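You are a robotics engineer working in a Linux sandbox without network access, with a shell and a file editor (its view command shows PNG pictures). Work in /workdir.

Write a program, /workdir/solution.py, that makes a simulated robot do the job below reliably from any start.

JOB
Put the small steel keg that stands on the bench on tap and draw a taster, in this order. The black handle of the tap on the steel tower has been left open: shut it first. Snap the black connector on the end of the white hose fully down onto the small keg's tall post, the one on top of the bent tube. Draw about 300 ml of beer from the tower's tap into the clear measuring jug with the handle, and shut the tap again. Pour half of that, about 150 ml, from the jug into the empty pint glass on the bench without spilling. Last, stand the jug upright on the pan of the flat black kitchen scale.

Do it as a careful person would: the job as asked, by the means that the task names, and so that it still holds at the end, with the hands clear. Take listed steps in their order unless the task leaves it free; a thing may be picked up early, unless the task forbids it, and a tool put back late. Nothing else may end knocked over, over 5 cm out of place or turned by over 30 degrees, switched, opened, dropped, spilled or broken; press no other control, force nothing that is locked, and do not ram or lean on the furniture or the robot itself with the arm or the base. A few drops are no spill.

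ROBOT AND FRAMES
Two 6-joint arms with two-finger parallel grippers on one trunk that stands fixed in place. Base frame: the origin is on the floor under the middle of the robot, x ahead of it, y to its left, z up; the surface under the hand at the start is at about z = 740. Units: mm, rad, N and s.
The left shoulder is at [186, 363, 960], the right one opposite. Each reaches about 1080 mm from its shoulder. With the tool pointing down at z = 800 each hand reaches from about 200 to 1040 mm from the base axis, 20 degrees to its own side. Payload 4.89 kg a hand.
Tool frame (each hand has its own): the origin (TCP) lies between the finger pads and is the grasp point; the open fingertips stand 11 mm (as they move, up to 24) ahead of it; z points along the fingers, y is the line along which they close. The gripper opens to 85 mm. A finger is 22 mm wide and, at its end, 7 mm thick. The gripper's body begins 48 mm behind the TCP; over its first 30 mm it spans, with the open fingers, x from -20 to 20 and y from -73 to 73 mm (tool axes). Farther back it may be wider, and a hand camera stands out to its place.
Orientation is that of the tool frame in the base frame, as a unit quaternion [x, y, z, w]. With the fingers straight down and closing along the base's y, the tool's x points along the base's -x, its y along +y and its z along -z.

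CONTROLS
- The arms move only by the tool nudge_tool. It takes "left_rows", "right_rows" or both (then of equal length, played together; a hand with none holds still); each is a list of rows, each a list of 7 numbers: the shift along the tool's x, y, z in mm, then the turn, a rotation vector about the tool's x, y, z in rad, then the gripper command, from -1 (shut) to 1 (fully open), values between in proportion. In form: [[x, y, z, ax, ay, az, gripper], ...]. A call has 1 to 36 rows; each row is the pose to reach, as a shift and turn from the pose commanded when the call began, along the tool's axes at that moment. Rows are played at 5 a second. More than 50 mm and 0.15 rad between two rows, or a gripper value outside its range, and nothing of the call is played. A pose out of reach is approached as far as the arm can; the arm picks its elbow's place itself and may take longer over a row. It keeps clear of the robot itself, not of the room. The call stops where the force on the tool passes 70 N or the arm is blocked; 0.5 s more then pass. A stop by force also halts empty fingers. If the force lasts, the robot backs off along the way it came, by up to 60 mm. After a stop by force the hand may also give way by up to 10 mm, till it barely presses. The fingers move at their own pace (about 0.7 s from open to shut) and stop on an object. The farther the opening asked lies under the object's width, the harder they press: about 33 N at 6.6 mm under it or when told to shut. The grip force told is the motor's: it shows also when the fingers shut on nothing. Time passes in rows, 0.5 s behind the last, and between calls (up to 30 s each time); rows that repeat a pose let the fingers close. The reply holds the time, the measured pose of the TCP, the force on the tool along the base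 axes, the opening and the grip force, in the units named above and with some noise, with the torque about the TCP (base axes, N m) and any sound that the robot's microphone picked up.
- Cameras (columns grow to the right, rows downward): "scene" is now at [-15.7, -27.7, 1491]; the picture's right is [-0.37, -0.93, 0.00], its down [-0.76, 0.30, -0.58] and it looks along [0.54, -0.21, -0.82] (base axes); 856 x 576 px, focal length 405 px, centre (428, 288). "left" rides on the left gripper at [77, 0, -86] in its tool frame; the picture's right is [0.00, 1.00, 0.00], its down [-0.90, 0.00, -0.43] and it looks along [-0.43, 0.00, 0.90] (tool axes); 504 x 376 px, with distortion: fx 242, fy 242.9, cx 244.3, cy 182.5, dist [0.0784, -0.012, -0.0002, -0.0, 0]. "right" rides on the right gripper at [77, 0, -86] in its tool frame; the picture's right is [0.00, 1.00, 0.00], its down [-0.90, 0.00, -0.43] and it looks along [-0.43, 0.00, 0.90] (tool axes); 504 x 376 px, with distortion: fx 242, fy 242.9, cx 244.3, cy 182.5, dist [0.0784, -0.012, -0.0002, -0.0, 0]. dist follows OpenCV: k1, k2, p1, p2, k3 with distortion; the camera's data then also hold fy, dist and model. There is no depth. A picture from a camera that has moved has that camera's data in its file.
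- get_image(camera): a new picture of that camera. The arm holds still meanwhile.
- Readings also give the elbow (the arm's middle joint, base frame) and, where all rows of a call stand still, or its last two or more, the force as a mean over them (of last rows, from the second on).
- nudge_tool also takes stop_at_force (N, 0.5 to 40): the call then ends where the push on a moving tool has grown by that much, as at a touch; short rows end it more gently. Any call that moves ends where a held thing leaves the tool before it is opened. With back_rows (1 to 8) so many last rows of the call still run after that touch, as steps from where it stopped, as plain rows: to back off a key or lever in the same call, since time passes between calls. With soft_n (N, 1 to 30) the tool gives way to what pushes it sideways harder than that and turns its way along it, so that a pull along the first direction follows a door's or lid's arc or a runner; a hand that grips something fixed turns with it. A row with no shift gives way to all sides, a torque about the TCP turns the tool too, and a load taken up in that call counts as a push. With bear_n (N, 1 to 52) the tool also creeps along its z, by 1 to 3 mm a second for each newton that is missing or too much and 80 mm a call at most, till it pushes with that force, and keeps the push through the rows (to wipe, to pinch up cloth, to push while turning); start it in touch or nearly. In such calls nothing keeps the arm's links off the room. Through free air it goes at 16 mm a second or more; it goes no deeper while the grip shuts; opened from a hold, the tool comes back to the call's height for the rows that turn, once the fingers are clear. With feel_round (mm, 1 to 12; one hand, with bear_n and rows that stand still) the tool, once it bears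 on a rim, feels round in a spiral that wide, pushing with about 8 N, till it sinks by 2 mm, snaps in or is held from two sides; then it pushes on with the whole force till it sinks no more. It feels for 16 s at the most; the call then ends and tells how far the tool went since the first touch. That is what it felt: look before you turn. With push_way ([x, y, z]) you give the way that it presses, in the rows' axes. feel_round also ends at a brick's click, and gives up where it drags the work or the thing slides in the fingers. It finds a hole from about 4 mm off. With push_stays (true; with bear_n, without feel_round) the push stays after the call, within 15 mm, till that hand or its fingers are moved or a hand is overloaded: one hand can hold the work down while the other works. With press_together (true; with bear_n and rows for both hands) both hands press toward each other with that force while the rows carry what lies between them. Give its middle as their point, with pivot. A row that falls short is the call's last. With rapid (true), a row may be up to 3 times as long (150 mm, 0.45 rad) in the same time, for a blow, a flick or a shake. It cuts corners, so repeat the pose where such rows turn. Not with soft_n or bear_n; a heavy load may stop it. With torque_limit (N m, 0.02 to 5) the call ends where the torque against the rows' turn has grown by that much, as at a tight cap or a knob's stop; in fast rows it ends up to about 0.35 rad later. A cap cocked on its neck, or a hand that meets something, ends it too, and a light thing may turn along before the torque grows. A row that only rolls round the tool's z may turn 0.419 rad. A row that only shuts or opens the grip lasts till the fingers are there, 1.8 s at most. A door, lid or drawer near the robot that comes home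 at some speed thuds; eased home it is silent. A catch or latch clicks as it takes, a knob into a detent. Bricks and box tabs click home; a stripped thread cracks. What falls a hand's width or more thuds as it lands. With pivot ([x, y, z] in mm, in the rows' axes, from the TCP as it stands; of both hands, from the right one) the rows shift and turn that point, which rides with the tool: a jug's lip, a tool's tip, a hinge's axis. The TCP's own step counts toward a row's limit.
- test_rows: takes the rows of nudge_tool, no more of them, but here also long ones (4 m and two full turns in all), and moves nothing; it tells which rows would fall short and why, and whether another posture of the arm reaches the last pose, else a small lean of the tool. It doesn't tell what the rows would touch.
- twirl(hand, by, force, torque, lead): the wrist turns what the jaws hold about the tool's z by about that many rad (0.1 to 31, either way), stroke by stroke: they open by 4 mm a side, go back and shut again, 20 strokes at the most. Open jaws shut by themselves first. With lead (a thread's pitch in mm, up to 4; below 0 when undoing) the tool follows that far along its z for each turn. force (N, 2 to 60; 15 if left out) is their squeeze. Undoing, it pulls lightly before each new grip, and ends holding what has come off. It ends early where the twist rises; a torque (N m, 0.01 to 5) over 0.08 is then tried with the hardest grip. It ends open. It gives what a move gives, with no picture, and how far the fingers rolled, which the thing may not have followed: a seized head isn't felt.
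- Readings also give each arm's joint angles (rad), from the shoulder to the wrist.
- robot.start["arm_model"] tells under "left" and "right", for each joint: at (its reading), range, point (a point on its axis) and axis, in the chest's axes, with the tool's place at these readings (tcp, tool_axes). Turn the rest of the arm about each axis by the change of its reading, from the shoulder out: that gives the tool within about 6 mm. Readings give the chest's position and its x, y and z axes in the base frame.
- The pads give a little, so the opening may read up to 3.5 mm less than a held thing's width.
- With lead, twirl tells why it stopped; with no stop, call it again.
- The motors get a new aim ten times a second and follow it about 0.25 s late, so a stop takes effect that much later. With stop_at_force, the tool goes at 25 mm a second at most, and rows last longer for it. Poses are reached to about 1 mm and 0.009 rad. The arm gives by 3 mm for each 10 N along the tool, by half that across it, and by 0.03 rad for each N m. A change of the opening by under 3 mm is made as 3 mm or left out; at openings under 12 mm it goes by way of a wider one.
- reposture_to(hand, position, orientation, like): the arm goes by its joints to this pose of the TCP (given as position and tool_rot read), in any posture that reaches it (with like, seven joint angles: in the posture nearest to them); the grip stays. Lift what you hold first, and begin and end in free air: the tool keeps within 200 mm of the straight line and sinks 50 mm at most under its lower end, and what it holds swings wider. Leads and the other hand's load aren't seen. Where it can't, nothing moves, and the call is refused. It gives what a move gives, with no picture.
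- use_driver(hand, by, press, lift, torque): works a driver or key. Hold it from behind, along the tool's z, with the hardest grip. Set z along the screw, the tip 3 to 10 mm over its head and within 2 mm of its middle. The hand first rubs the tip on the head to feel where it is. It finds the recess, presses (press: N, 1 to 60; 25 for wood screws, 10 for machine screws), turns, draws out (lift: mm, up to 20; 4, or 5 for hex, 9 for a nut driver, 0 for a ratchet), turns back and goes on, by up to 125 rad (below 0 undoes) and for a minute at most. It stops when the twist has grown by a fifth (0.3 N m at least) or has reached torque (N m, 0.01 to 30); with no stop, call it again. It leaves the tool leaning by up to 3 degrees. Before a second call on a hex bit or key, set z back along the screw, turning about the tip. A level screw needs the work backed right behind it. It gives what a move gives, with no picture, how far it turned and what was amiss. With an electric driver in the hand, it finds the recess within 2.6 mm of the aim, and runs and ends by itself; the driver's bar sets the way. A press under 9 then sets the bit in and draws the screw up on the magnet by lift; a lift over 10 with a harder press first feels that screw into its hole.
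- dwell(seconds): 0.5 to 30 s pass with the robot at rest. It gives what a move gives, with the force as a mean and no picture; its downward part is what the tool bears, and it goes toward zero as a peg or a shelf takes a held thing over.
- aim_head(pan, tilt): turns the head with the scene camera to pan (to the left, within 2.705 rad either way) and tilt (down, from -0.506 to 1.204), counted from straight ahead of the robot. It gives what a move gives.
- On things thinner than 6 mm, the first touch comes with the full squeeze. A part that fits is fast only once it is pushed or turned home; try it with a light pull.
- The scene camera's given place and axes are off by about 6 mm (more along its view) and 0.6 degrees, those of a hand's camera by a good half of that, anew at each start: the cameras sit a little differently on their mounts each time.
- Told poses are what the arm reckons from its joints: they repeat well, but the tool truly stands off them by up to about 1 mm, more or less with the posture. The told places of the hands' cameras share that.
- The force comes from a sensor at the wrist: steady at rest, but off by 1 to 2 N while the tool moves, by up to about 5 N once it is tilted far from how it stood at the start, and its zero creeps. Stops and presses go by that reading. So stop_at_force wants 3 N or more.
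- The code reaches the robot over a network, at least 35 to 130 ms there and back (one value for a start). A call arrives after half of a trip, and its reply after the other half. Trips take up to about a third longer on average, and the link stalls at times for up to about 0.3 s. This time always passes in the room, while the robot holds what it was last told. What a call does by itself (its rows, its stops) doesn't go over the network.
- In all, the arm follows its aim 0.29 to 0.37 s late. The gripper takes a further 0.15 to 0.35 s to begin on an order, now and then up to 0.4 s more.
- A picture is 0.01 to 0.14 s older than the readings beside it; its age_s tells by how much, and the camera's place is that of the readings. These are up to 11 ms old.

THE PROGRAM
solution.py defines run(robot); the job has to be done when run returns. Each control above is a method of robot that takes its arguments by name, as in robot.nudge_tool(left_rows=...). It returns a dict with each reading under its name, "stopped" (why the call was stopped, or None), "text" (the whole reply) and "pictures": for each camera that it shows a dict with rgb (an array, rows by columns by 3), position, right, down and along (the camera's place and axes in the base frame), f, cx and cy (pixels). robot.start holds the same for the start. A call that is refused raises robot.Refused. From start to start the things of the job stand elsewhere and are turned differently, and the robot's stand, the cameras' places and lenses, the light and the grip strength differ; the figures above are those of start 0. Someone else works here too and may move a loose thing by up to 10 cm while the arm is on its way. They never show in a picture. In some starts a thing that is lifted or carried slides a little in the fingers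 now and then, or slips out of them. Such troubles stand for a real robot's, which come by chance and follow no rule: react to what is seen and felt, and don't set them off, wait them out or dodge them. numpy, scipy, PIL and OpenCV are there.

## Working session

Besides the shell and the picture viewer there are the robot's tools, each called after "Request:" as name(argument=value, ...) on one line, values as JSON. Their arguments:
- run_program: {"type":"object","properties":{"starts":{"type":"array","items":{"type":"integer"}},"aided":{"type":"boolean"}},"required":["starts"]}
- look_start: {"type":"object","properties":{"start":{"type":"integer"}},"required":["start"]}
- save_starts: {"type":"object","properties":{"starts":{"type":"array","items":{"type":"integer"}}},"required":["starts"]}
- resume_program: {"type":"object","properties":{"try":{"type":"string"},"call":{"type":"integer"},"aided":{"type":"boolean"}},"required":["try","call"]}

Start 0 reads:
time_s: 0.0
left_position: [260.7, 538.1, 1326.6]
left_tool_rot: [0.002, 1.0, 0.001, 0.0]
left_contact_force: [0.0, 0.0, 0.0]
left_moment: [0.0, 0.0, 0.0]
left_width: 85.1
left_grip_force: 0.0
left_joint angles: [-1.143, -0.536, 0.0, 1.438, 0.902, 1.571, -1.147]
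left_elbow: [-23.1, 219.1, 1324.9]
right_position: [352.3, -162.6, 1348.2]
right_tool_rot: [0.0, 1.0, 0.0, 0.0]
right_contact_force: [0.0, 0.0, 0.0]
right_moment: [0.0, 0.0, 0.0]
right_width: 85.1
right_grip_force: 0.0
right_joint angles: [0.37, -0.155, 0.0, 1.159, 1.005, 1.571, 0.37]
right_elbow: [-3.9, -437.0, 1380.0]
chest position: [-0.1, 0.2, 960.0]
chest axes: [[1.0, -0.0002, 0.0], [0.0002, 1.0, 0.0], [0.0, 0.0, 1.0]]
head pan, tilt: [-0.375, 0.958]
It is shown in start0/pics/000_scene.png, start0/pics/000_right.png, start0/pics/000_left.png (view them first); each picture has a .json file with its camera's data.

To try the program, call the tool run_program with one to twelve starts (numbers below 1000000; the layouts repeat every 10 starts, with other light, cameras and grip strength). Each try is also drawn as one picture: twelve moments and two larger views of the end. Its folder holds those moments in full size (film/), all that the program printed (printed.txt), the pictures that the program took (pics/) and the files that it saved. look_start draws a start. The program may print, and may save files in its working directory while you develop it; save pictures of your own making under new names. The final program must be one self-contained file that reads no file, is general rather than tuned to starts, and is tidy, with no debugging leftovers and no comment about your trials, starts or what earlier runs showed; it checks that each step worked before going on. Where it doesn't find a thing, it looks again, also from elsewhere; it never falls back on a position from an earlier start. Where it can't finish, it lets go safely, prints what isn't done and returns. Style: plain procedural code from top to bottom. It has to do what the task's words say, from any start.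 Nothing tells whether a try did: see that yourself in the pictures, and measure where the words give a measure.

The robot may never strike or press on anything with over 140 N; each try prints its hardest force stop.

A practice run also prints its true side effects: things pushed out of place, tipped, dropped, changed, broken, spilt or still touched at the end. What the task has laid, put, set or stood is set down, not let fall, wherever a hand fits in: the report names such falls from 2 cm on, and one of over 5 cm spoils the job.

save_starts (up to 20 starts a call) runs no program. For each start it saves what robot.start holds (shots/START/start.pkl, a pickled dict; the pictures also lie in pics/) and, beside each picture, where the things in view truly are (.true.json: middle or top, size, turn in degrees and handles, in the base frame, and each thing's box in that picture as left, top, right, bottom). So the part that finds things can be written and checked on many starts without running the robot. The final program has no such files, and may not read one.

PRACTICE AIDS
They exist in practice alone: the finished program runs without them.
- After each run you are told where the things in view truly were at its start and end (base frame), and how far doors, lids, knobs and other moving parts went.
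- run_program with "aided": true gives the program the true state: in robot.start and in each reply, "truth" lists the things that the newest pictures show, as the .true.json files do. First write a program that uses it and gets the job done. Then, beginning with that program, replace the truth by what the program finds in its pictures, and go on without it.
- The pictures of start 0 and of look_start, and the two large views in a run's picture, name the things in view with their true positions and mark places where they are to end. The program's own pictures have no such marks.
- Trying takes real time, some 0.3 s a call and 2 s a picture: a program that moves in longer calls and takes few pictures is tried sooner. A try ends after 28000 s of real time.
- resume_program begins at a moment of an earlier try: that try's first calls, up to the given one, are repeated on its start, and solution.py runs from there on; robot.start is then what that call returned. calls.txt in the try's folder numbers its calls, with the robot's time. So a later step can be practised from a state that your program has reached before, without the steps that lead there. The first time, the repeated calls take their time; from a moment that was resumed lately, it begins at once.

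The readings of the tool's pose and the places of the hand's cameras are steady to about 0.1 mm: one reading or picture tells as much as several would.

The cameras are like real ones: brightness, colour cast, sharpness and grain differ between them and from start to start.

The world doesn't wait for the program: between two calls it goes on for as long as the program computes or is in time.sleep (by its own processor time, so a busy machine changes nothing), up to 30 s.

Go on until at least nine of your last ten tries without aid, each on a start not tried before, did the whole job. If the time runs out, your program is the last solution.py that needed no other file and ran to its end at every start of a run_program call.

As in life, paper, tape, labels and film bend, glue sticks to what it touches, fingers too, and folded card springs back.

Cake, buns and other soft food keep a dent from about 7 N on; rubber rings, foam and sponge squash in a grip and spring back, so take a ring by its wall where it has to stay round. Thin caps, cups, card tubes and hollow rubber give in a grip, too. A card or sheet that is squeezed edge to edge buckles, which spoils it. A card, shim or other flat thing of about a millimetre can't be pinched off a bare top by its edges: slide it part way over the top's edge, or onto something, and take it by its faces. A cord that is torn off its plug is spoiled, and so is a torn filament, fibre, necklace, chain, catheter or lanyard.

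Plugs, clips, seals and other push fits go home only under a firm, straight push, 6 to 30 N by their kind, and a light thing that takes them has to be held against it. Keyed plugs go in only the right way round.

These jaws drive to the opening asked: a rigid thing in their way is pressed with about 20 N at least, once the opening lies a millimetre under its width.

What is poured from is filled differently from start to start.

```bash
cd /workdir; ls -laR . | head -50; cat start0/pics/*.json; nproc; python3 -c "import cv2, scipy, numpy; print(cv2.__version__, scipy.__version__, numpy.__version__)"; pip list 2>/dev/null
```

```text
.:
total 16
drwxr-xr-x  4 agent agent 4096 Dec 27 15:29 .
drwxr-xr-x 22 root  root  4096 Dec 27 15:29 ..
drwxr-xr-x  2 agent agent 4096 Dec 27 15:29 pics
drwxr-xr-x  3 agent agent 4096 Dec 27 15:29 start0

./pics:
total 8
drwxr-xr-x 2 agent agent 4096 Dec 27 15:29 .
drwxr-xr-x 4 agent agent 4096 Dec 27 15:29 ..

./start0:
total 12
drwxr-xr-x 3 agent agent 4096 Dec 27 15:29 .
drwxr-xr-x 4 agent agent 4096 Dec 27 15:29 ..
drwxr-xr-x 2 agent agent 4096 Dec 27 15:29 pics

./start0/pics:
total 1216
drwxr-xr-x 2 agent agent   4096 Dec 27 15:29 .
drwxr-xr-x 3 agent agent   4096 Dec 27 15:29 ..
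-rw-r--r-- 1 agent agent    269 Jan  1  1970 000_left.json
-rw-r--r-- 1 agent agent 252510 Jan  1  1970 000_left.png
-rw-r--r-- 1 agent agent    269 Jan  1  1970 000_right.json
-rw-r--r-- 1 agent agent 287632 Jan  1  1970 000_right.png
-rw-r--r-- 1 agent agent    196 Jan  1  1970 000_scene.json
-rw-r--r-- 1 agent agent 677062 Jan  1  1970 000_scene.png
{"position": [184.0, 536.6, 1413.2], "right": [0.0032, 1.0, 0.0021], "down": [0.9024, -0.0039, 0.4308], "along": [0.4308, 0.0005, -0.9025], "f": 242.0, "cx": 244.3, "cy": 182.5, "fy": 242.9, "dist": [0.0784, -0.012, -0.0002, -0.0, 0], "model": "radial", "age_s": 0.046}{"position": [273.9, -162.2, 1434.2], "right": [0.0011, 1.0, 0.001], "down": [0.9022, -0.0014, 0.4314], "along": [0.4314, 0.0004, -0.9022], "f": 242.0, "cx": 244.3, "cy": 182.5, "fy": 242.9, "dist": [0.0784, -0.012, -0.0002, -0.0, 0], "model": "radial", "age_s": 0.051}{"position": [-15.7, -27.7, 1491.0], "right": [-0.3665, -0.9304, 0.0], "down": [-0.761, 0.2997, -0.5754], "along": [0.5354, -0.2109, -0.8179], "f": 405.4, "cx": 428.0, "cy": 288.0, "age_s": 0.052}2
4.12.0 1.16.1 2.3.5
```

View /workdir/start0/pics/000_scene.png

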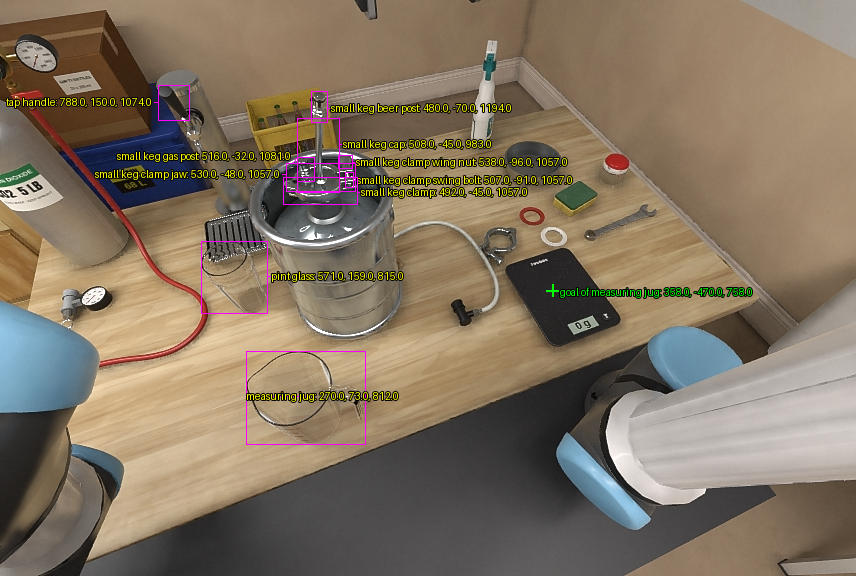

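View /workdir/start0/pics/000_right.png

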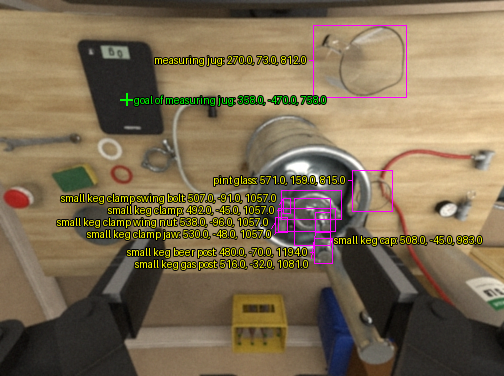

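View /workdir/start0/pics/000_left.png

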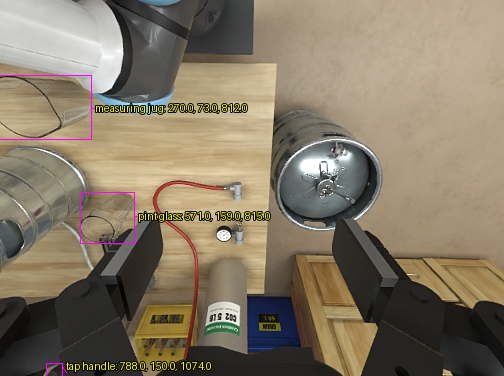

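Request:
save_starts(starts=[0,1,2,3,4,5,6,7,8,9,10,11,12,13,14,15,16,17,18,19])

```text
shots/0: start.pkl, pics/000_scene.true.json, pics/000_right.true.json, pics/000_left.true.json
shots/1: start.pkl, pics/000_scene.true.json, pics/000_right.true.json, pics/000_left.true.json
shots/2: start.pkl, pics/000_scene.true.json, pics/000_right.true.json, pics/000_left.true.json
shots/3: start.pkl, pics/000_scene.true.json, pics/000_right.true.json, pics/000_left.true.json
shots/4: start.pkl, pics/000_scene.true.json, pics/000_right.true.json, pics/000_left.true.json
shots/5: start.pkl, pics/000_scene.true.json, pics/000_right.true.json, pics/000_left.true.json
shots/6: start.pkl, pics/000_scene.true.json, pics/000_right.true.json, pics/000_left.true.json
shots/7: start.pkl, pics/000_scene.true.json, pics/000_right.true.json, pics/000_left.true.json
shots/8: start.pkl, pics/000_scene.true.json, pics/000_right.true.json, pics/000_left.true.json
shots/9: start.pkl, pics/000_scene.true.json, pics/000_right.true.json, pics/000_left.true.json
shots/10: start.pkl, pics/000_scene.true.json, pics/000_right.true.json, pics/000_left.true.json
shots/11: start.pkl, pics/000_scene.true.json, pics/000_right.true.json, pics/000_left.true.json
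shots/12: start.pkl, pics/000_scene.true.json, pics/000_right.true.json, pics/000_left.true.json
shots/13: start.pkl, pics/000_scene.true.json, pics/000_right.true.json, pics/000_left.true.json
shots/14: start.pkl, pics/000_scene.true.json, pics/000_right.true.json, pics/000_left.true.json
shots/15: start.pkl, pics/000_scene.true.json, pics/000_right.true.json, pics/000_left.true.json
shots/16: start.pkl, pics/000_scene.true.json, pics/000_right.true.json, pics/000_left.true.json
shots/17: start.pkl, pics/000_scene.true.json, pics/000_right.true.json, pics/000_left.true.json
shots/18: start.pkl, pics/000_scene.true.json, pics/000_right.true.json, pics/000_left.true.json
shots/19: start.pkl, pics/000_scene.true.json, pics/000_right.true.json, pics/000_left.true.json
```

```bash
cd /workdir; ls shots/0 shots/0/pics; cat shots/0/pics/000_scene.true.json; echo; python3 -c "
import pickle
s=pickle.load(open('shots/0/start.pkl','rb'))
for k,v in s.items():
    if k=='pictures':
        for c,p in v.items():
            print(c,{a:(b.shape if hasattr(b,'shape') and b.ndim==3 else b) for a,b in p.items()})
    else: print(k,':',v)
"
```

```text
shots/0:
pics
start.pkl

shots/0/pics:
000_left.json
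000_left.png
000_left.true.json
000_right.json
000_right.png
000_right.true.json
000_scene.json
000_scene.png
000_scene.true.json
{"time_s": 0.0, "things": [{"name": "tap handle", "centre": [788.0, 150.0, 1074.0], "handles": [[782.0, 150.0, 1084.0]], "moves": "turns", "axis": [0.0, -1.0, 0.0], "pivot": [820.0, 150.0, 1023.0], "now": 32.0, "shut_open": [0.0, 32.0], "box": [158, 85, 189, 120]}, {"name": "small keg beer post", "centre": [480.0, -70.0, 1194.0], "moves": "turns", "axis": [-0.23, -0.17, 0.96], "pivot": [484.0, -68.0, 1180.0], "now": 0.0, "shut_open": [0.0, 180.0], "box": [311, 91, 327, 122]}, {"name": "measuring jug", "centre": [270.0, 73.0, 812.0], "size": [173.0, 120.0, 145.0], "yaw": -116.0, "tilt": 0, "foot_top_z": [740.0, 885.0], "handles": [[235.0, 0.0, 820.0]], "box": [246, 351, 365, 444]}, {"name": "pint glass", "centre": [571.0, 159.0, 815.0], "size": [87.0, 84.0, 150.0], "yaw": 94.0, "tilt": 0, "foot_top_z": [740.0, 890.0], "box": [201, 241, 267, 313]}, {"name": "kitchen scale pan", "top": [358.0, -470.0, 758.0], "size": [146.0, 140.0], "yaw": -90.0}, {"name": "small keg clamp swing bolt", "centre": [507.0, -91.0, 1057.0], "handles": [[538.0, -96.0, 1057.0]], "moves": "turns", "axis": [0.0, 0.0, -1.0], "pivot": [490.0, -89.0, 1057.0], "now": 0.1, "shut_open": [0.0, 95.0], "box": [345, 172, 353, 187]}, {"name": "small keg gas post", "centre": [516.0, -32.0, 1081.0], "moves": "turns", "axis": [0.0, 0.0, 1.0], "pivot": [516.0, -32.0, 1066.0], "now": 0.0, "shut_open": [0.0, 180.0], "box": [297, 157, 314, 181]}, {"name": "small keg clamp", "centre": [492.0, -45.0, 1057.0], "size": [108.0, 45.0, 17.0], "yaw": -98.0, "tilt": 0, "foot_top_z": [1049.0, 1066.0], "box": [283, 177, 357, 204]}, {"name": "small keg clamp wing nut", "centre": [538.0, -96.0, 1057.0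], "handles": [[543.0, -96.0, 1057.0]], "moves": "turns", "axis": [0.99, -0.14, 0.0], "pivot": [518.0, -93.0, 1057.0], "now": 4.8, "shut_open": [0.0, 2520.0], "box": [338, 155, 352, 168]}, {"name": "small keg clamp jaw", "centre": [530.0, -48.0, 1057.0], "handles": [[514.0, -90.0, 1057.0]], "moves": "turns", "axis": [0.0, 0.0, 1.0], "pivot": [515.0, 0.0, 1057.0], "now": -0.2, "shut_open": [0.0, 115.0], "box": [286, 163, 355, 191]}, {"name": "small keg cap", "centre": [508.0, -45.0, 983.0], "size": [66.0, 64.0, 403.0], "yaw": 0.0, "tilt": 0, "foot_top_z": [782.0, 1185.0], "handles": [[495.0, -59.0, 1130.0]], "box": [297, 118, 339, 192]}]}
stopped : None
text : time_s: 0.0
left_position: [260.7, 538.1, 1326.6]
left_tool_rot: [0.002, 1.0, 0.001, 0.0]
left_contact_force: [0.0, 0.0, 0.0]
left_moment: [0.0, 0.0, 0.0]
left_width: 85.1
left_grip_force: 0.0
left_joint angles: [-1.143, -0.536, 0.0, 1.438, 0.902, 1.571, -1.147]
left_elbow: [-23.1, 219.1, 1324.9]
right_position: [352.3, -162.6, 1348.2]
right_tool_rot: [0.0, 1.0, 0.0, 0.0]
right_contact_force: [0.0, 0.0, 0.0]
right_moment: [0.0, 0.0, 0.0]
right_width: 85.1
right_grip_force: 0.0
right_joint angles: [0.37, -0.155, 0.0, 1.159, 1.005, 1.571, 0.37]
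right_elbow: [-3.9, -437.0, 1380.0]
chest position: [-0.1, 0.2, 960.0]
chest axes: [[1.0, -0.0002, 0.0], [0.0002, 1.0, 0.0], [0.0, 0.0, 1.0]]
head pan, tilt: [-0.375, 0.958]
time_s : 0.0
left_position : [260.7, 538.1, 1326.6]
left_tool_rot : [0.002, 1.0, 0.001, 0.0]
left_contact_force : [0.0, 0.0, 0.0]
left_moment : [0.0, 0.0, 0.0]
left_width : 85.1
left_grip_force : 0.0
left_joint angles : [-1.143, -0.536, 0.0, 1.438, 0.902, 1.571, -1.147]
left_elbow : [-23.1, 219.1, 1324.9]
right_position : [352.3, -162.6, 1348.2]
right_tool_rot : [0.0, 1.0, 0.0, 0.0]
right_contact_force : [0.0, 0.0, 0.0]
right_moment : [0.0, 0.0, 0.0]
right_width : 85.1
right_grip_force : 0.0
right_joint angles : [0.37, -0.155, 0.0, 1.159, 1.005, 1.571, 0.37]
right_elbow : [-3.9, -437.0, 1380.0]
chest position : [-0.1, 0.2, 960.0]
chest axes : [[1.0, -0.0002, 0.0], [0.0002, 1.0, 0.0], [0.0, 0.0, 1.0]]
head pan, tilt : [-0.375, 0.958]
scene {'position': array([ -15.7,  -27.7, 1491. ]), 'right': array([-0.3665, -0.9304,  0.    ]), 'down': array([-0.761 ,  0.2997, -0.5754]), 'along': array([ 0.5354, -0.2109, -0.8179]), 'f': 405.4, 'cx': 428.0, 'cy': 288.0, 'age_s': 0.052, 'rgb': (576, 856, 3)}
right {'position': array([ 273.9, -162.2, 1434.2]), 'right': array([0.0011, 1.    , 0.001 ]), 'down': array([ 0.9022, -0.0014,  0.4314]), 'along': array([ 4.314e-01,  4.000e-04, -9.022e-01]), 'f': 242.0, 'cx': 244.3, 'cy': 182.5, 'fy': 242.9, 'dist': array([ 0.0784, -0.012 , -0.0002, -0.    ,  0.    ]), 'model': 'radial', 'age_s': 0.051, 'rgb': (376, 504, 3)}
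left {'position': array([ 184. ,  536.6, 1413.2]), 'right': array([0.0032, 1.    , 0.0021]), 'down': array([ 0.9024, -0.0039,  0.4308]), 'along': array([ 4.308e-01,  5.000e-04, -9.025e-01]), 'f': 242.0, 'cx': 244.3, 'cy': 182.5, 'fy': 242.9, 'dist': array([ 0.0784, -0.012 , -0.0002, -0.    ,  0.    ]), 'model': 'radial', 'age_s': 0.046, 'rgb': (376, 504, 3)}
arm_model : {'left': {'at': [-1.14406, -0.53651, 0.0, 1.43815, 0.90286, 1.57167, -1.14651], 'range': [[-2.96706, 2.96706], [-1.65806, 1.95477], [0.0, 0.0], [0.03491, 2.86234], [-1.15192, 4.76475], [-2.96706, 2.96706], [-3.05433, 3.05433]], 'point': [[60.0, 420.0, 0.0], [185.6, 362.9, 0.0], [185.6, 362.9, 0.0], [-23.5, 219.4, 365.3], [103.7, 499.3, 608.4], [219.4, 446.7, 608.4], [260.7, 537.9, 508.6]], 'axis': [[0.0, 0.0, -1.0], [-0.9103, 0.4139, 0.0], [0.0, 0.0, 0.0], [-0.9103, 0.4139, 0.0], [0.9103, -0.4139, 0.0], [0.4139, 0.9103, 0.0011], [0.0003, -0.0014, 1.0]], 'slides': [False, False, False, False, False, False, False], 'tcp': [260.7, 538.1, 366.5], 'tool_axes': [[-1.0, 0.0025, 0.0003], [0.0025, 1.0, 0.0014], [-0.0003, 0.0014, -1.0]]}, 'right': {'at': [0.37036, -0.15446, 0.0, 1.15942, 1.00548, 1.5708, 0.37088], 'range': [[-2.96706, 2.96706], [-1.65806, 1.95477], [0.0, 0.0], [0.03491, 2.86234], [-1.15192, 4.76475], [-2.96706, 2.96706], [-3.05433, 3.05433]], 'point': [[60.0, -420.0, 0.0], [10.0, -291.4, 0.0], [10.0, -291.4, 0.0], [-3.5, -437.1, 419.9], [305.0, -317.4, 630.1], [259.0, -199.0, 630.1], [352.3, -162.8, 530.1]], 'axis': [[0.0, 0.0, 1.0], [-0.362, 0.9322, 0.0], [0.0, 0.0, 0.0], [-0.362, 0.9322, 0.0], [0.362, -0.9322, 0.0], [-0.9322, -0.362, -0.0005], [0.0004, 0.0002, -1.0]], 'slides': [False, False, False, False, False, False, False], 'tcp': [352.3, -162.7, 388.1], 'tool_axes': [[-1.0, 0.0005, -0.0004],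 [0.0005, 1.0, 0.0002], [0.0004, 0.0002, -1.0]]}}
```

```bash
cd /workdir; mkdir -p tmp; cat > tmp/summ.py <<'E'
import pickle, json, numpy as np, sys
from PIL import Image
for i in range(20):
    s=pickle.load(open(f'shots/{i}/start.pkl','rb'))
    T={}
    for c in ('left','right','scene'):
        for t in json.load(open(f'shots/{i}/pics/000_{c}.true.json'))['things']: T[t['name']]=t
    print('==',i,'L',s['left_position'],'R',s['right_position'],'head',s['head pan, tilt'],'chest',s['chest position'],s['chest axes'][0], 'cam', s['pictures']['scene']['position'], s['pictures']['scene']['f'], s['pictures']['left']['f'])
    for n in T:
        if 'clamp' in n: continue
        t=dict(T[n]); t.pop('box',0); t.pop('name'); t.pop('moves',0); t.pop('shut_open',0)
        print('   ',n,t)
ims=[pickle.load(open(f'shots/{i}/start.pkl','rb'))['pictures']['scene']['rgb'] for i in range(20)]
for k in range(5):
    a=ims[4*k:4*k+4]
    Image.fromarray(np.vstack([np.hstack(a[:2]),np.hstack(a[2:])])).save(f'tmp/m{k}.png')
E
python3 tmp/summ.py
```

```text
== 0 L [260.7, 538.1, 1326.6] R [352.3, -162.6, 1348.2] head [-0.375, 0.958] chest [-0.1, 0.2, 960.0] [1.0, -0.0002, 0.0] cam [ -15.7  -27.7 1491. ] 405.4 242.0
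    tap handle {'centre': [788.0, 150.0, 1074.0], 'handles': [[782.0, 150.0, 1084.0]], 'axis': [0.0, -1.0, 0.0], 'pivot': [820.0, 150.0, 1023.0], 'now': 32.0}
    small keg beer post {'centre': [480.0, -70.0, 1194.0], 'axis': [-0.23, -0.17, 0.96], 'pivot': [484.0, -68.0, 1180.0], 'now': 0.0}
    measuring jug {'centre': [270.0, 73.0, 812.0], 'size': [173.0, 120.0, 145.0], 'yaw': -116.0, 'tilt': 0, 'foot_top_z': [740.0, 885.0], 'handles': [[235.0, 0.0, 820.0]]}
    pint glass {'centre': [571.0, 159.0, 815.0], 'size': [87.0, 84.0, 150.0], 'yaw': 94.0, 'tilt': 0, 'foot_top_z': [740.0, 890.0]}
    kitchen scale pan {'top': [358.0, -470.0, 758.0], 'size': [146.0, 140.0], 'yaw': -90.0}
    small keg gas post {'centre': [516.0, -32.0, 1081.0], 'axis': [0.0, 0.0, 1.0], 'pivot': [516.0, -32.0, 1066.0], 'now': 0.0}
    small keg cap {'centre': [508.0, -45.0, 983.0], 'size': [66.0, 64.0, 403.0], 'yaw': 0.0, 'tilt': 0, 'foot_top_z': [782.0, 1185.0], 'handles': [[495.0, -59.0, 1130.0]]}
== 1 L [360.7, 143.6, 1326.3] R [376.8, -92.7, 1365.5] head [0.007, 0.881] chest [-0.1, 0.0, 960.1] [1.0, -0.0002, 0.0] cam [-5.700e+00  5.000e-01  1.497e+03] 366.6 242.0
    tap handle {'centre': [788.0, 150.0, 1074.0], 'handles': [[782.0, 150.0, 1084.0]], 'axis': [0.0, -1.0, 0.0], 'pivot': [820.0, 150.0, 1023.0], 'now': 32.0}
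    small keg beer post {'centre': [480.0, -70.0, 1194.0], 'axis': [-0.23, -0.17, 0.96], 'pivot': [484.0, -68.0, 1180.0], 'now': 0.0}
    measuring jug {'centre': [295.0, 171.0, 812.0], 'size': [173.0, 120.0, 145.0], 'yaw': -3.0, 'tilt': 0, 'foot_top_z': [740.0, 885.0], 'handles': [[375.0, 167.0, 820.0]]}
    pint glass {'centre': [437.0, 501.0, 815.0], 'size': [87.0, 84.0, 150.0], 'yaw': 180.0, 'tilt': 0, 'foot_top_z': [740.0, 890.0]}
    kitchen scale pan {'top': [358.0, -470.0, 758.0], 'size': [146.0, 140.0], 'yaw': -90.0}
    small keg gas post {'centre': [516.0, -32.0, 1081.0], 'axis': [0.0, 0.0, 1.0], 'pivot': [516.0, -32.0, 1066.0], 'now': 0.0}
    small keg cap {'centre': [508.0, -45.0, 983.0], 'size': [66.0, 64.0, 403.0], 'yaw': 0.0, 'tilt': 0, 'foot_top_z': [782.0, 1185.0], 'handles': [[495.0, -59.0, 1130.0]]}
== 2 L [346.5, 173.8, 1377.4] R [348.9, -171.5, 1326.4] head [-0.122, 0.888] chest [-0.0, -0.1, 959.9] [1.0, -0.0002, 0.0] cam [  -6.7   -9.7 1496.4] 435.8 242.0
    tap handle {'centre': [788.0, 150.0, 1074.0], 'handles': [[782.0, 150.0, 1084.0]], 'axis': [0.0, -1.0, 0.0], 'pivot': [820.0, 150.0, 1023.0], 'now': 32.0}
    small keg beer post {'centre': [480.0, -70.0, 1194.0], 'axis': [-0.23, -0.17, 0.96], 'pivot': [484.0, -68.0, 1180.0], 'now': 0.0}
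    measuring jug {'centre': [391.0, 264.0, 812.0], 'size': [173.0, 120.0, 145.0], 'yaw': 172.0, 'tilt': 0, 'foot_top_z': [740.0, 885.0], 'handles': [[311.0, 275.0, 820.0]]}
    pint glass {'centre': [623.0, 167.0, 815.0], 'size': [87.0, 84.0, 150.0], 'yaw': -92.0, 'tilt': 0, 'foot_top_z': [740.0, 890.0]}
    kitchen scale pan {'top': [358.0, -470.0, 758.0], 'size': [146.0, 140.0], 'yaw': -90.0}
    small keg gas post {'centre': [516.0, -32.0, 1081.0], 'axis': [0.0, 0.0, 1.0], 'pivot': [516.0, -32.0, 1066.0], 'now': 0.0}
    small keg cap {'centre': [508.0, -45.0, 983.0], 'size': [66.0, 64.0, 403.0], 'yaw': 0.0, 'tilt': 0, 'foot_top_z': [782.0, 1185.0], 'handles': [[495.0, -59.0, 1130.0]]}
== 3 L [358.9, 147.1, 1325.2] R [345.6, -177.4, 1326.3] head [-0.108, 0.812] chest [0.3, -0.1, 960.0] [1.0, -0.0002, 0.0] cam [  -2.4   -9.  1502.7] 407.0 242.0
    tap handle {'centre': [888.0, 100.0, 1074.0], 'handles': [[882.0, 100.0, 1084.0]], 'axis': [0.0, -1.0, 0.0], 'pivot': [920.0, 100.0, 1023.0], 'now': 32.0}
    small keg beer post {'centre': [580.0, -120.0, 1194.0], 'axis': [-0.23, -0.17, 0.96], 'pivot': [584.0, -118.0, 1180.0], 'now': 0.0}
    measuring jug {'centre': [363.0, 298.0, 812.0], 'size': [173.0, 120.0, 145.0], 'yaw': 36.0, 'tilt': 0, 'foot_top_z': [740.0, 885.0], 'handles': [[428.0, 345.0, 820.0]]}
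    pint glass {'centre': [709.0, 122.0, 815.0], 'size': [87.0, 84.0, 150.0], 'yaw': -29.0, 'tilt': 0, 'foot_top_z': [740.0, 890.0]}
    kitchen scale pan {'top': [458.0, -520.0, 758.0], 'size': [146.0, 140.0], 'yaw': -90.0}
    small keg gas post {'centre': [616.0, -82.0, 1081.0], 'axis': [0.0, 0.0, 1.0], 'pivot': [616.0, -82.0, 1066.0], 'now': 0.0}
    small keg cap {'centre': [608.0, -95.0, 983.0], 'size': [66.0, 64.0, 403.0], 'yaw': 0.0, 'tilt': 0, 'foot_top_z': [782.0, 1185.0], 'handles': [[595.0, -109.0, 1130.0]]}
== 4 L [332.3, 200.8, 1368.9] R [375.4, -98.7, 1325.9] head [0.124, 0.73] chest [-0.2, -0.1, 959.9] [1.0, -0.0002, 0.0] cam [1.5000e+00 1.1000e+01 1.5098e+03] 335.5 242.0
    tap handle {'centre': [788.0, 200.0, 1074.0], 'handles': [[782.0, 200.0, 1084.0]], 'axis': [0.0, -1.0, 0.0], 'pivot': [820.0, 200.0, 1023.0], 'now': 32.0}
    small keg beer post {'centre': [480.0, -20.0, 1194.0], 'axis': [-0.23, -0.17, 0.96], 'pivot': [484.0, -18.0, 1180.0], 'now': 0.0}
    measuring jug {'centre': [319.0, 505.0, 812.0], 'size': [173.0, 120.0, 145.0], 'yaw': -82.0, 'tilt': 0, 'foot_top_z': [740.0, 885.0], 'handles': [[331.0, 426.0, 820.0]]}
    pint glass {'centre': [468.0, 266.0, 815.0], 'size': [87.0, 84.0, 150.0], 'yaw': 82.0, 'tilt': 0, 'foot_top_z': [740.0, 890.0]}
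    kitchen scale pan {'top': [358.0, -420.0, 758.0], 'size': [146.0, 140.0], 'yaw': -90.0}
    small keg gas post {'centre': [516.0, 18.0, 1081.0], 'axis': [0.0, 0.0, 1.0], 'pivot': [516.0, 18.0, 1066.0], 'now': 0.0}
    small keg cap {'centre': [508.0, 5.0, 983.0], 'size': [66.0, 64.0, 403.0], 'yaw': 0.0, 'tilt': 0, 'foot_top_z': [782.0, 1185.0], 'handles': [[496.0, -9.0, 1130.0]]}
== 5 L [339.6, 188.0, 1326.0] R [358.3, -147.9, 1326.2] head [-0.281, 0.831] chest [-0.1, -0.1, 960.0] [1.0, -0.0002, 0.0] cam [  -6.2  -22.9 1501. ] 326.8 242.0
    tap handle {'centre': [838.0, 200.0, 1074.0], 'handles': [[832.0, 200.0, 1084.0]], 'axis': [0.0, -1.0, 0.0], 'pivot': [870.0, 200.0, 1023.0], 'now': 32.0}
    small keg beer post {'centre': [530.0, -20.0, 1194.0], 'axis': [-0.23, -0.17, 0.96], 'pivot': [534.0, -18.0, 1180.0], 'now': 0.0}
    measuring jug {'centre': [323.0, 135.0, 812.0], 'size': [173.0, 120.0, 145.0], 'yaw': 150.0, 'tilt': 0, 'foot_top_z': [740.0, 885.0], 'handles': [[254.0, 176.0, 820.0]]}
    pint glass {'centre': [586.0, 205.0, 815.0], 'size': [87.0, 84.0, 150.0], 'yaw': 0.0, 'tilt': 0, 'foot_top_z': [740.0, 890.0]}
    kitchen scale pan {'top': [408.0, -420.0, 758.0], 'size': [146.0, 140.0], 'yaw': -90.0}
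    small keg gas post {'centre': [566.0, 18.0, 1081.0], 'axis': [0.0, 0.0, 1.0], 'pivot': [566.0, 18.0, 1066.0], 'now': 0.0}
    small keg cap {'centre': [558.0, 5.0, 983.0], 'size': [66.0, 64.0, 403.0], 'yaw': 0.0, 'tilt': 0, 'foot_top_z': [782.0, 1185.0], 'handles': [[546.0, -9.0, 1130.0]]}
== 6 L [255.6, 544.1, 1326.1] R [362.9, -136.7, 1369.5] head [-0.086, 0.96] chest [-0.0, 0.1, 960.0] [1.0, -0.0002, 0.0] cam [ -10.8   -6.4 1490.9] 324.4 242.0
    tap handle {'centre': [788.0, 150.0, 1074.0], 'handles': [[782.0, 150.0, 1084.0]], 'axis': [0.0, -1.0, 0.0], 'pivot': [820.0, 150.0, 1023.0], 'now': 32.0}
    small keg beer post {'centre': [480.0, -70.0, 1194.0], 'axis': [-0.23, -0.17, 0.96], 'pivot': [484.0, -68.0, 1180.0], 'now': 0.0}
    measuring jug {'centre': [271.0, 222.0, 812.0], 'size': [173.0, 120.0, 145.0], 'yaw': -61.0, 'tilt': 0, 'foot_top_z': [740.0, 885.0], 'handles': [[310.0, 152.0, 820.0]]}
    pint glass {'centre': [619.0, 170.0, 815.0], 'size': [87.0, 84.0, 150.0], 'yaw': -136.0, 'tilt': 0, 'foot_top_z': [740.0, 890.0]}
    kitchen scale pan {'top': [358.0, -470.0, 758.0], 'size': [146.0, 140.0], 'yaw': -90.0}
    small keg gas post {'centre': [516.0, -32.0, 1081.0], 'axis': [0.0, 0.0, 1.0], 'pivot': [516.0, -32.0, 1066.0], 'now': 0.0}
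    small keg cap {'centre': [508.0, -45.0, 983.0], 'size': [66.0, 64.0, 403.0], 'yaw': 0.0, 'tilt': 0, 'foot_top_z': [782.0, 1185.0], 'handles': [[495.0, -59.0, 1130.0]]}
== 7 L [342.9, 181.8, 1383.6] R [371.7, -111.2, 1326.0] head [0.002, 0.806] chest [0.0, 0.1, 960.3] [1.0, -0.0002, 0.0] cam [-1.6000e+00  1.0000e-01  1.5031e+03] 381.8 242.0
    tap handle {'centre': [838.0, 150.0, 1074.0], 'handles': [[832.0, 150.0, 1084.0]], 'axis': [0.0, -1.0, 0.0], 'pivot': [870.0, 150.0, 1023.0], 'now': 32.0}
    small keg beer post {'centre': [530.0, -70.0, 1194.0], 'axis': [-0.23, -0.17, 0.96], 'pivot': [534.0, -68.0, 1180.0], 'now': 0.0}
    measuring jug {'centre': [302.0, 342.0, 812.0], 'size': [173.0, 120.0, 145.0], 'yaw': 78.0, 'tilt': 0, 'foot_top_z': [740.0, 885.0], 'handles': [[319.0, 421.0, 820.0]]}
    pint glass {'centre': [522.0, 216.0, 815.0], 'size': [87.0, 84.0, 150.0], 'yaw': 162.0, 'tilt': 0, 'foot_top_z': [740.0, 890.0]}
    kitchen scale pan {'top': [408.0, -470.0, 758.0], 'size': [146.0, 140.0], 'yaw': -90.0}
    small keg gas post {'centre': [566.0, -32.0, 1081.0], 'axis': [0.0, 0.0, 1.0], 'pivot': [566.0, -32.0, 1066.0], 'now': 0.0}
    small keg cap {'centre': [558.0, -45.0, 983.0], 'size': [66.0, 64.0, 403.0], 'yaw': 0.0, 'tilt': 0, 'foot_top_z': [782.0, 1185.0], 'handles': [[545.0, -59.0, 1130.0]]}
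== 8 L [342.6, 182.0, 1326.1] R [359.3, -146.4, 1326.0] head [-0.133, 0.759] chest [0.1, -0.2, 960.1] [1.0, -0.0002, 0.0] cam [  -0.   -11.5 1507.1] 329.2 242.0
    tap handle {'centre': [838.0, 150.0, 1074.0], 'handles': [[832.0, 150.0, 1084.0]], 'axis': [0.0, -1.0, 0.0], 'pivot': [870.0, 150.0, 1023.0], 'now': 32.0}
    small keg beer post {'centre': [530.0, -70.0, 1194.0], 'axis': [-0.23, -0.17, 0.96], 'pivot': [534.0, -68.0, 1180.0], 'now': 0.0}
    measuring jug {'centre': [400.0, 184.0, 812.0], 'size': [173.0, 120.0, 145.0], 'yaw': -90.0, 'tilt': 0, 'foot_top_z': [740.0, 885.0], 'handles': [[401.0, 104.0, 820.0]]}
    pint glass {'centre': [680.0, 378.0, 815.0], 'size': [87.0, 84.0, 150.0], 'yaw': -13.0, 'tilt': 0, 'foot_top_z': [740.0, 890.0]}
    kitchen scale pan {'top': [408.0, -470.0, 758.0], 'size': [146.0, 140.0], 'yaw': -90.0}
    small keg gas post {'centre': [566.0, -32.0, 1081.0], 'axis': [0.0, 0.0, 1.0], 'pivot': [566.0, -32.0, 1066.0], 'now': 0.0}
    small keg cap {'centre': [558.0, -45.0, 983.0], 'size': [66.0, 64.0, 403.0], 'yaw': 0.0, 'tilt': 0, 'foot_top_z': [782.0, 1185.0], 'handles': [[545.0, -59.0, 1130.0]]}
== 9 L [336.0, 194.0, 1363.7] R [372.0, -111.7, 1356.4] head [0.031, 0.876] chest [-0.1, 0.1, 960.1] [1.0, -0.0002, 0.0] cam [  -5.5    2.6 1497.4] 393.7 242.0
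    tap handle {'centre': [788.0, 150.0, 1074.0], 'handles': [[782.0, 150.0, 1084.0]], 'axis': [0.0, -1.0, 0.0], 'pivot': [820.0, 150.0, 1023.0], 'now': 32.0}
    small keg beer post {'centre': [480.0, -70.0, 1194.0], 'axis': [-0.23, -0.17, 0.96], 'pivot': [484.0, -68.0, 1180.0], 'now': 0.0}
    measuring jug {'centre': [301.0, 327.0, 812.0], 'size': [173.0, 120.0, 145.0], 'yaw': 11.0, 'tilt': 0, 'foot_top_z': [740.0, 885.0], 'handles': [[380.0, 342.0, 820.0]]}
    pint glass {'centre': [440.0, 464.0, 815.0], 'size': [87.0, 84.0, 150.0], 'yaw': -6.0, 'tilt': 0, 'foot_top_z': [740.0, 890.0]}
    kitchen scale pan {'top': [358.0, -470.0, 758.0], 'size': [146.0, 140.0], 'yaw': -90.0}
    small keg gas post {'centre': [516.0, -32.0, 1081.0], 'axis': [0.0, 0.0, 1.0], 'pivot': [516.0, -32.0, 1066.0], 'now': 0.0}
    small keg cap {'centre': [508.0, -45.0, 983.0], 'size': [66.0, 64.0, 403.0], 'yaw': 0.0, 'tilt': 0, 'foot_top_z': [782.0, 1185.0], 'handles': [[495.0, -59.0, 1130.0]]}
== 10 L [341.7, 184.3, 1325.7] R [368.0, -123.2, 1326.1] head [-0.182, 0.873] chest [0.0, -0.1, 960.1] [1.0, 0.0, 0.0] cam [  -6.5  -14.6 1497.7] 369.8 242.0
    tap handle {'centre': [788.0, 150.0, 1074.0], 'handles': [[782.0, 150.0, 1084.0]], 'axis': [0.0, -1.0, 0.0], 'pivot': [820.0, 150.0, 1023.0], 'now': 32.0}
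    small keg beer post {'centre': [480.0, -70.0, 1194.0], 'axis': [-0.23, -0.17, 0.96], 'pivot': [484.0, -68.0, 1180.0], 'now': 0.0}
    measuring jug {'centre': [270.0, 73.0, 812.0], 'size': [173.0, 120.0, 145.0], 'yaw': -116.0, 'tilt': 0, 'foot_top_z': [740.0, 885.0], 'handles': [[235.0, 0.0, 820.0]]}
    pint glass {'centre': [571.0, 159.0, 815.0], 'size': [87.0, 84.0, 150.0], 'yaw': 94.0, 'tilt': 0, 'foot_top_z': [740.0, 890.0]}
    kitchen scale pan {'top': [358.0, -470.0, 758.0], 'size': [146.0, 140.0], 'yaw': -90.0}
    small keg gas post {'centre': [516.0, -31.0, 1081.0], 'axis': [0.0, 0.0, 1.0], 'pivot': [516.0, -31.0, 1066.0], 'now': 0.0}
    small keg cap {'centre': [508.0, -45.0, 983.0], 'size': [66.0, 64.0, 403.0], 'yaw': 0.0, 'tilt': 0, 'foot_top_z': [782.0, 1185.0], 'handles': [[496.0, -59.0, 1130.0]]}
== 11 L [328.8, 206.6, 1326.3] R [377.6, -88.5, 1353.6] head [-0.072, 0.941] chest [0.1, -0.0, 960.2] [1.0, 0.0, 0.0] cam [  -9.5   -5.5 1492.3] 332.7 242.0
    tap handle {'centre': [788.0, 150.0, 1074.0], 'handles': [[782.0, 150.0, 1084.0]], 'axis': [0.0, -1.0, 0.0], 'pivot': [820.0, 150.0, 1023.0], 'now': 32.0}
    small keg beer post {'centre': [480.0, -70.0, 1194.0], 'axis': [-0.23, -0.17, 0.96], 'pivot': [484.0, -68.0, 1180.0], 'now': 0.0}
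    measuring jug {'centre': [295.0, 171.0, 812.0], 'size': [173.0, 120.0, 145.0], 'yaw': -3.0, 'tilt': 0, 'foot_top_z': [740.0, 885.0], 'handles': [[375.0, 167.0, 820.0]]}
    pint glass {'centre': [437.0, 501.0, 815.0], 'size': [87.0, 84.0, 150.0], 'yaw': -180.0, 'tilt': 0, 'foot_top_z': [740.0, 890.0]}
    kitchen scale pan {'top': [358.0, -470.0, 758.0], 'size': [146.0, 140.0], 'yaw': -90.0}
    small keg gas post {'centre': [516.0, -31.0, 1081.0], 'axis': [0.0, 0.0, 1.0], 'pivot': [516.0, -31.0, 1066.0], 'now': 0.0}
    small keg cap {'centre': [508.0, -45.0, 983.0], 'size': [66.0, 64.0, 403.0], 'yaw': 0.0, 'tilt': 0, 'foot_top_z': [782.0, 1185.0], 'handles': [[496.0, -59.0, 1130.0]]}
== 12 L [361.4, 140.3, 1326.2] R [371.2, -112.7, 1326.0] head [-0.204, 0.75] chest [0.0, 0.2, 960.1] [1.0, -0.0002, 0.0] cam [-7.0000e-01 -1.7700e+01  1.5079e+03] 320.5 242.0
    tap handle {'centre': [788.0, 150.0, 1074.0], 'handles': [[782.0, 150.0, 1084.0]], 'axis': [0.0, -1.0, 0.0], 'pivot': [820.0, 150.0, 1023.0], 'now': 32.0}
    small keg beer post {'centre': [480.0, -70.0, 1194.0], 'axis': [-0.23, -0.17, 0.96], 'pivot': [484.0, -68.0, 1180.0], 'now': 0.0}
    measuring jug {'centre': [391.0, 264.0, 812.0], 'size': [173.0, 120.0, 145.0], 'yaw': 172.0, 'tilt': 0, 'foot_top_z': [740.0, 885.0], 'handles': [[311.0, 275.0, 820.0]]}
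    pint glass {'centre': [623.0, 167.0, 815.0], 'size': [87.0, 84.0, 150.0], 'yaw': -92.0, 'tilt': 0, 'foot_top_z': [740.0, 890.0]}
    kitchen scale pan {'top': [358.0, -470.0, 758.0], 'size': [146.0, 140.0], 'yaw': -90.0}
    small keg gas post {'centre': [516.0, -32.0, 1081.0], 'axis': [0.0, 0.0, 1.0], 'pivot': [516.0, -32.0, 1066.0], 'now': 0.0}
    small keg cap {'centre': [508.0, -45.0, 983.0], 'size': [66.0, 64.0, 403.0], 'yaw': 0.0, 'tilt': 0, 'foot_top_z': [782.0, 1185.0], 'handles': [[495.0, -59.0, 1130.0]]}
== 13 L [359.5, 146.2, 1363.1] R [338.0, -191.4, 1325.6] head [-0.038, 0.798] chest [-0.1, 0.1, 959.9] [1.0, -0.0002, 0.0] cam [-1.2000e+00 -3.3000e+00  1.5039e+03] 377.0 242.0
    tap handle {'centre': [888.0, 100.0, 1074.0], 'handles': [[882.0, 100.0, 1084.0]], 'axis': [0.0, -1.0, 0.0], 'pivot': [920.0, 100.0, 1023.0], 'now': 32.0}
    small keg beer post {'centre': [580.0, -120.0, 1194.0], 'axis': [-0.23, -0.17, 0.96], 'pivot': [584.0, -118.0, 1180.0], 'now': 0.0}
    measuring jug {'centre': [363.0, 298.0, 812.0], 'size': [173.0, 120.0, 145.0], 'yaw': 36.0, 'tilt': 0, 'foot_top_z': [740.0, 885.0], 'handles': [[428.0, 345.0, 820.0]]}
    pint glass {'centre': [709.0, 122.0, 815.0], 'size': [87.0, 84.0, 150.0], 'yaw': -29.0, 'tilt': 0, 'foot_top_z': [740.0, 890.0]}
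    kitchen scale pan {'top': [458.0, -520.0, 758.0], 'size': [146.0, 140.0], 'yaw': -90.0}
    small keg gas post {'centre': [616.0, -82.0, 1081.0], 'axis': [0.0, 0.0, 1.0], 'pivot': [616.0, -82.0, 1066.0], 'now': 0.0}
    small keg cap {'centre': [608.0, -95.0, 983.0], 'size': [66.0, 64.0, 403.0], 'yaw': 0.0, 'tilt': 0, 'foot_top_z': [782.0, 1185.0], 'handles': [[595.0, -109.0, 1130.0]]}
== 14 L [321.4, 217.0, 1326.3] R [381.8, -67.5, 1326.0] head [0.105, 0.838] chest [0.0, -0.0, 959.8] [1.0, -0.0002, 0.0] cam [  -3.7    8.7 1500.5] 331.6 242.0
    tap handle {'centre': [788.0, 200.0, 1074.0], 'handles': [[782.0, 200.0, 1084.0]], 'axis': [0.0, -1.0, 0.0], 'pivot': [820.0, 200.0, 1023.0], 'now': 32.0}
    small keg beer post {'centre': [480.0, -20.0, 1194.0], 'axis': [-0.23, -0.17, 0.96], 'pivot': [484.0, -18.0, 1180.0], 'now': 0.0}
    measuring jug {'centre': [319.0, 505.0, 812.0], 'size': [173.0, 120.0, 145.0], 'yaw': -82.0, 'tilt': 0, 'foot_top_z': [740.0, 885.0], 'handles': [[331.0, 426.0, 820.0]]}
    pint glass {'centre': [468.0, 266.0, 815.0], 'size': [87.0, 84.0, 150.0], 'yaw': 82.0, 'tilt': 0, 'foot_top_z': [740.0, 890.0]}
    kitchen scale pan {'top': [358.0, -420.0, 758.0], 'size': [146.0, 140.0], 'yaw': -90.0}
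    small keg gas post {'centre': [516.0, 18.0, 1081.0], 'axis': [0.0, 0.0, 1.0], 'pivot': [516.0, 18.0, 1066.0], 'now': 0.0}
    small keg cap {'centre': [508.0, 5.0, 983.0], 'size': [66.0, 64.0, 403.0], 'yaw': 0.0, 'tilt': 0, 'foot_top_z': [782.0, 1185.0], 'handles': [[496.0, -9.0, 1130.0]]}
== 15 L [346.3, 175.3, 1378.1] R [354.7, -158.1, 1326.1] head [-0.248, 0.901] chest [-0.1, -0.1, 960.0] [1.0, -0.0002, 0.0] cam [  -9.3  -19.4 1495.5] 381.9 242.0
    tap handle {'centre': [838.0, 200.0, 1074.0], 'handles': [[832.0, 200.0, 1084.0]], 'axis': [0.0, -1.0, 0.0], 'pivot': [870.0, 200.0, 1023.0], 'now': 32.0}
    small keg beer post {'centre': [530.0, -20.0, 1194.0], 'axis': [-0.23, -0.17, 0.96], 'pivot': [534.0, -18.0, 1180.0], 'now': 0.0}
    measuring jug {'centre': [323.0, 135.0, 812.0], 'size': [173.0, 120.0, 145.0], 'yaw': 150.0, 'tilt': 0, 'foot_top_z': [740.0, 885.0], 'handles': [[254.0, 176.0, 820.0]]}
    pint glass {'centre': [586.0, 205.0, 815.0], 'size': [87.0, 84.0, 150.0], 'yaw': 0.0, 'tilt': 0, 'foot_top_z': [740.0, 890.0]}
    kitchen scale pan {'top': [408.0, -420.0, 758.0], 'size': [146.0, 140.0], 'yaw': -90.0}
    small keg gas post {'centre': [566.0, 18.0, 1081.0], 'axis': [0.0, 0.0, 1.0], 'pivot': [566.0, 18.0, 1066.0], 'now': 0.0}
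    small keg cap {'centre': [558.0, 5.0, 983.0], 'size': [66.0, 64.0, 403.0], 'yaw': 0.0, 'tilt': 0, 'foot_top_z': [782.0, 1185.0], 'handles': [[546.0, -9.0, 1130.0]]}
== 16 L [366.2, 128.0, 1326.1] R [354.4, -157.5, 1372.3] head [-0.087, 0.916] chest [0.2, -0.1, 959.8] [1.0, -0.0002, 0.0] cam [  -8.1   -6.9 1494.1] 356.6 242.0
    tap handle {'centre': [788.0, 150.0, 1074.0], 'handles': [[782.0, 150.0, 1084.0]], 'axis': [0.0, -1.0, 0.0], 'pivot': [820.0, 150.0, 1023.0], 'now': 32.0}
    small keg beer post {'centre': [480.0, -70.0, 1194.0], 'axis': [-0.23, -0.17, 0.96], 'pivot': [484.0, -68.0, 1180.0], 'now': 0.0}
    measuring jug {'centre': [271.0, 222.0, 812.0], 'size': [173.0, 120.0, 145.0], 'yaw': -61.0, 'tilt': 0, 'foot_top_z': [740.0, 885.0], 'handles': [[310.0, 152.0, 820.0]]}
    pint glass {'centre': [619.0, 170.0, 815.0], 'size': [87.0, 84.0, 150.0], 'yaw': -136.0, 'tilt': 0, 'foot_top_z': [740.0, 890.0]}
    kitchen scale pan {'top': [358.0, -470.0, 758.0], 'size': [146.0, 140.0], 'yaw': -90.0}
    small keg gas post {'centre': [516.0, -32.0, 1081.0], 'axis': [0.0, 0.0, 1.0], 'pivot': [516.0, -32.0, 1066.0], 'now': 0.0}
    small keg cap {'centre': [508.0, -45.0, 983.0], 'size': [66.0, 64.0, 403.0], 'yaw': 0.0, 'tilt': 0, 'foot_top_z': [782.0, 1185.0], 'handles': [[495.0, -59.0, 1130.0]]}
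== 17 L [357.3, 150.7, 1325.8] R [366.4, -126.9, 1326.1] head [-0.016, 0.836] chest [0.1, 0.1, 960.0] [1.0, 0.0, 0.0] cam [-3.2000e+00 -1.3000e+00  1.5006e+03] 363.0 242.0
    tap handle {'centre': [838.0, 150.0, 1074.0], 'handles': [[832.0, 150.0, 1084.0]], 'axis': [0.0, -1.0, 0.0], 'pivot': [870.0, 150.0, 1023.0], 'now': 32.0}
    small keg beer post {'centre': [530.0, -70.0, 1194.0], 'axis': [-0.23, -0.17, 0.96], 'pivot': [534.0, -68.0, 1180.0], 'now': 0.0}
    measuring jug {'centre': [302.0, 342.0, 812.0], 'size': [173.0, 120.0, 145.0], 'yaw': 78.0, 'tilt': 0, 'foot_top_z': [740.0, 885.0], 'handles': [[319.0, 421.0, 820.0]]}
    pint glass {'centre': [522.0, 216.0, 815.0], 'size': [87.0, 84.0, 150.0], 'yaw': 162.0, 'tilt': 0, 'foot_top_z': [740.0, 890.0]}
    kitchen scale pan {'top': [408.0, -470.0, 758.0], 'size': [146.0, 140.0], 'yaw': -90.0}
    small keg gas post {'centre': [566.0, -31.0, 1081.0], 'axis': [0.0, 0.0, 1.0], 'pivot': [566.0, -31.0, 1066.0], 'now': 0.0}
    small keg cap {'centre': [558.0, -45.0, 983.0], 'size': [66.0, 64.0, 403.0], 'yaw': 0.0, 'tilt': 0, 'foot_top_z': [782.0, 1185.0], 'handles': [[546.0, -59.0, 1130.0]]}
== 18 L [341.3, 184.1, 1326.2] R [357.8, -148.4, 1326.1] head [-0.126, 0.901] chest [-0.0, 0.0, 960.0] [1.0, -0.0002, 0.0] cam [  -7.5   -9.9 1495.4] 338.7 242.0
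    tap handle {'centre': [838.0, 150.0, 1074.0], 'handles': [[832.0, 150.0, 1084.0]], 'axis': [0.0, -1.0, 0.0], 'pivot': [870.0, 150.0, 1023.0], 'now': 32.0}
    small keg beer post {'centre': [530.0, -70.0, 1194.0], 'axis': [-0.23, -0.17, 0.96], 'pivot': [534.0, -68.0, 1180.0], 'now': 0.0}
    measuring jug {'centre': [400.0, 184.0, 812.0], 'size': [173.0, 120.0, 145.0], 'yaw': -90.0, 'tilt': 0, 'foot_top_z': [740.0, 885.0], 'handles': [[401.0, 104.0, 820.0]]}
    pint glass {'centre': [680.0, 378.0, 815.0], 'size': [87.0, 84.0, 150.0], 'yaw': -13.0, 'tilt': 0, 'foot_top_z': [740.0, 890.0]}
    kitchen scale pan {'top': [408.0, -470.0, 758.0], 'size': [146.0, 140.0], 'yaw': -90.0}
    small keg gas post {'centre': [566.0, -32.0, 1081.0], 'axis': [0.0, 0.0, 1.0], 'pivot': [566.0, -32.0, 1066.0], 'now': 0.0}
    small keg cap {'centre': [558.0, -45.0, 983.0], 'size': [66.0, 64.0, 403.0], 'yaw': 0.0, 'tilt': 0, 'foot_top_z': [782.0, 1185.0], 'handles': [[545.0, -59.0, 1130.0]]}
== 19 L [343.0, 181.1, 1325.9] R [363.6, -135.7, 1326.5] head [0.04, 0.888] chest [0.1, -0.1, 960.1] [1.0, -0.0002, 0.0] cam [  -6.2    3.1 1496.3] 330.7 242.0
    tap handle {'centre': [788.0, 150.0, 1074.0], 'handles': [[782.0, 150.0, 1084.0]], 'axis': [0.0, -1.0, 0.0], 'pivot': [820.0, 150.0, 1023.0], 'now': 32.0}
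    small keg beer post {'centre': [480.0, -70.0, 1194.0], 'axis': [-0.23, -0.17, 0.96], 'pivot': [484.0, -68.0, 1180.0], 'now': 0.0}
    measuring jug {'centre': [301.0, 327.0, 812.0], 'size': [173.0, 120.0, 145.0], 'yaw': 11.0, 'tilt': 0, 'foot_top_z': [740.0, 885.0], 'handles': [[380.0, 342.0, 820.0]]}
    pint glass {'centre': [440.0, 464.0, 815.0], 'size': [87.0, 84.0, 150.0], 'yaw': -6.0, 'tilt': 0, 'foot_top_z': [740.0, 890.0]}
    kitchen scale pan {'top': [358.0, -470.0, 758.0], 'size': [146.0, 140.0], 'yaw': -90.0}
    small keg gas post {'centre': [516.0, -32.0, 1081.0], 'axis': [0.0, 0.0, 1.0], 'pivot': [516.0, -32.0, 1066.0], 'now': 0.0}
    small keg cap {'centre': [508.0, -45.0, 983.0], 'size': [66.0, 64.0, 403.0], 'yaw': 0.0, 'tilt': 0, 'foot_top_z': [782.0, 1185.0], 'handles': [[495.0, -59.0, 1130.0]]}
```

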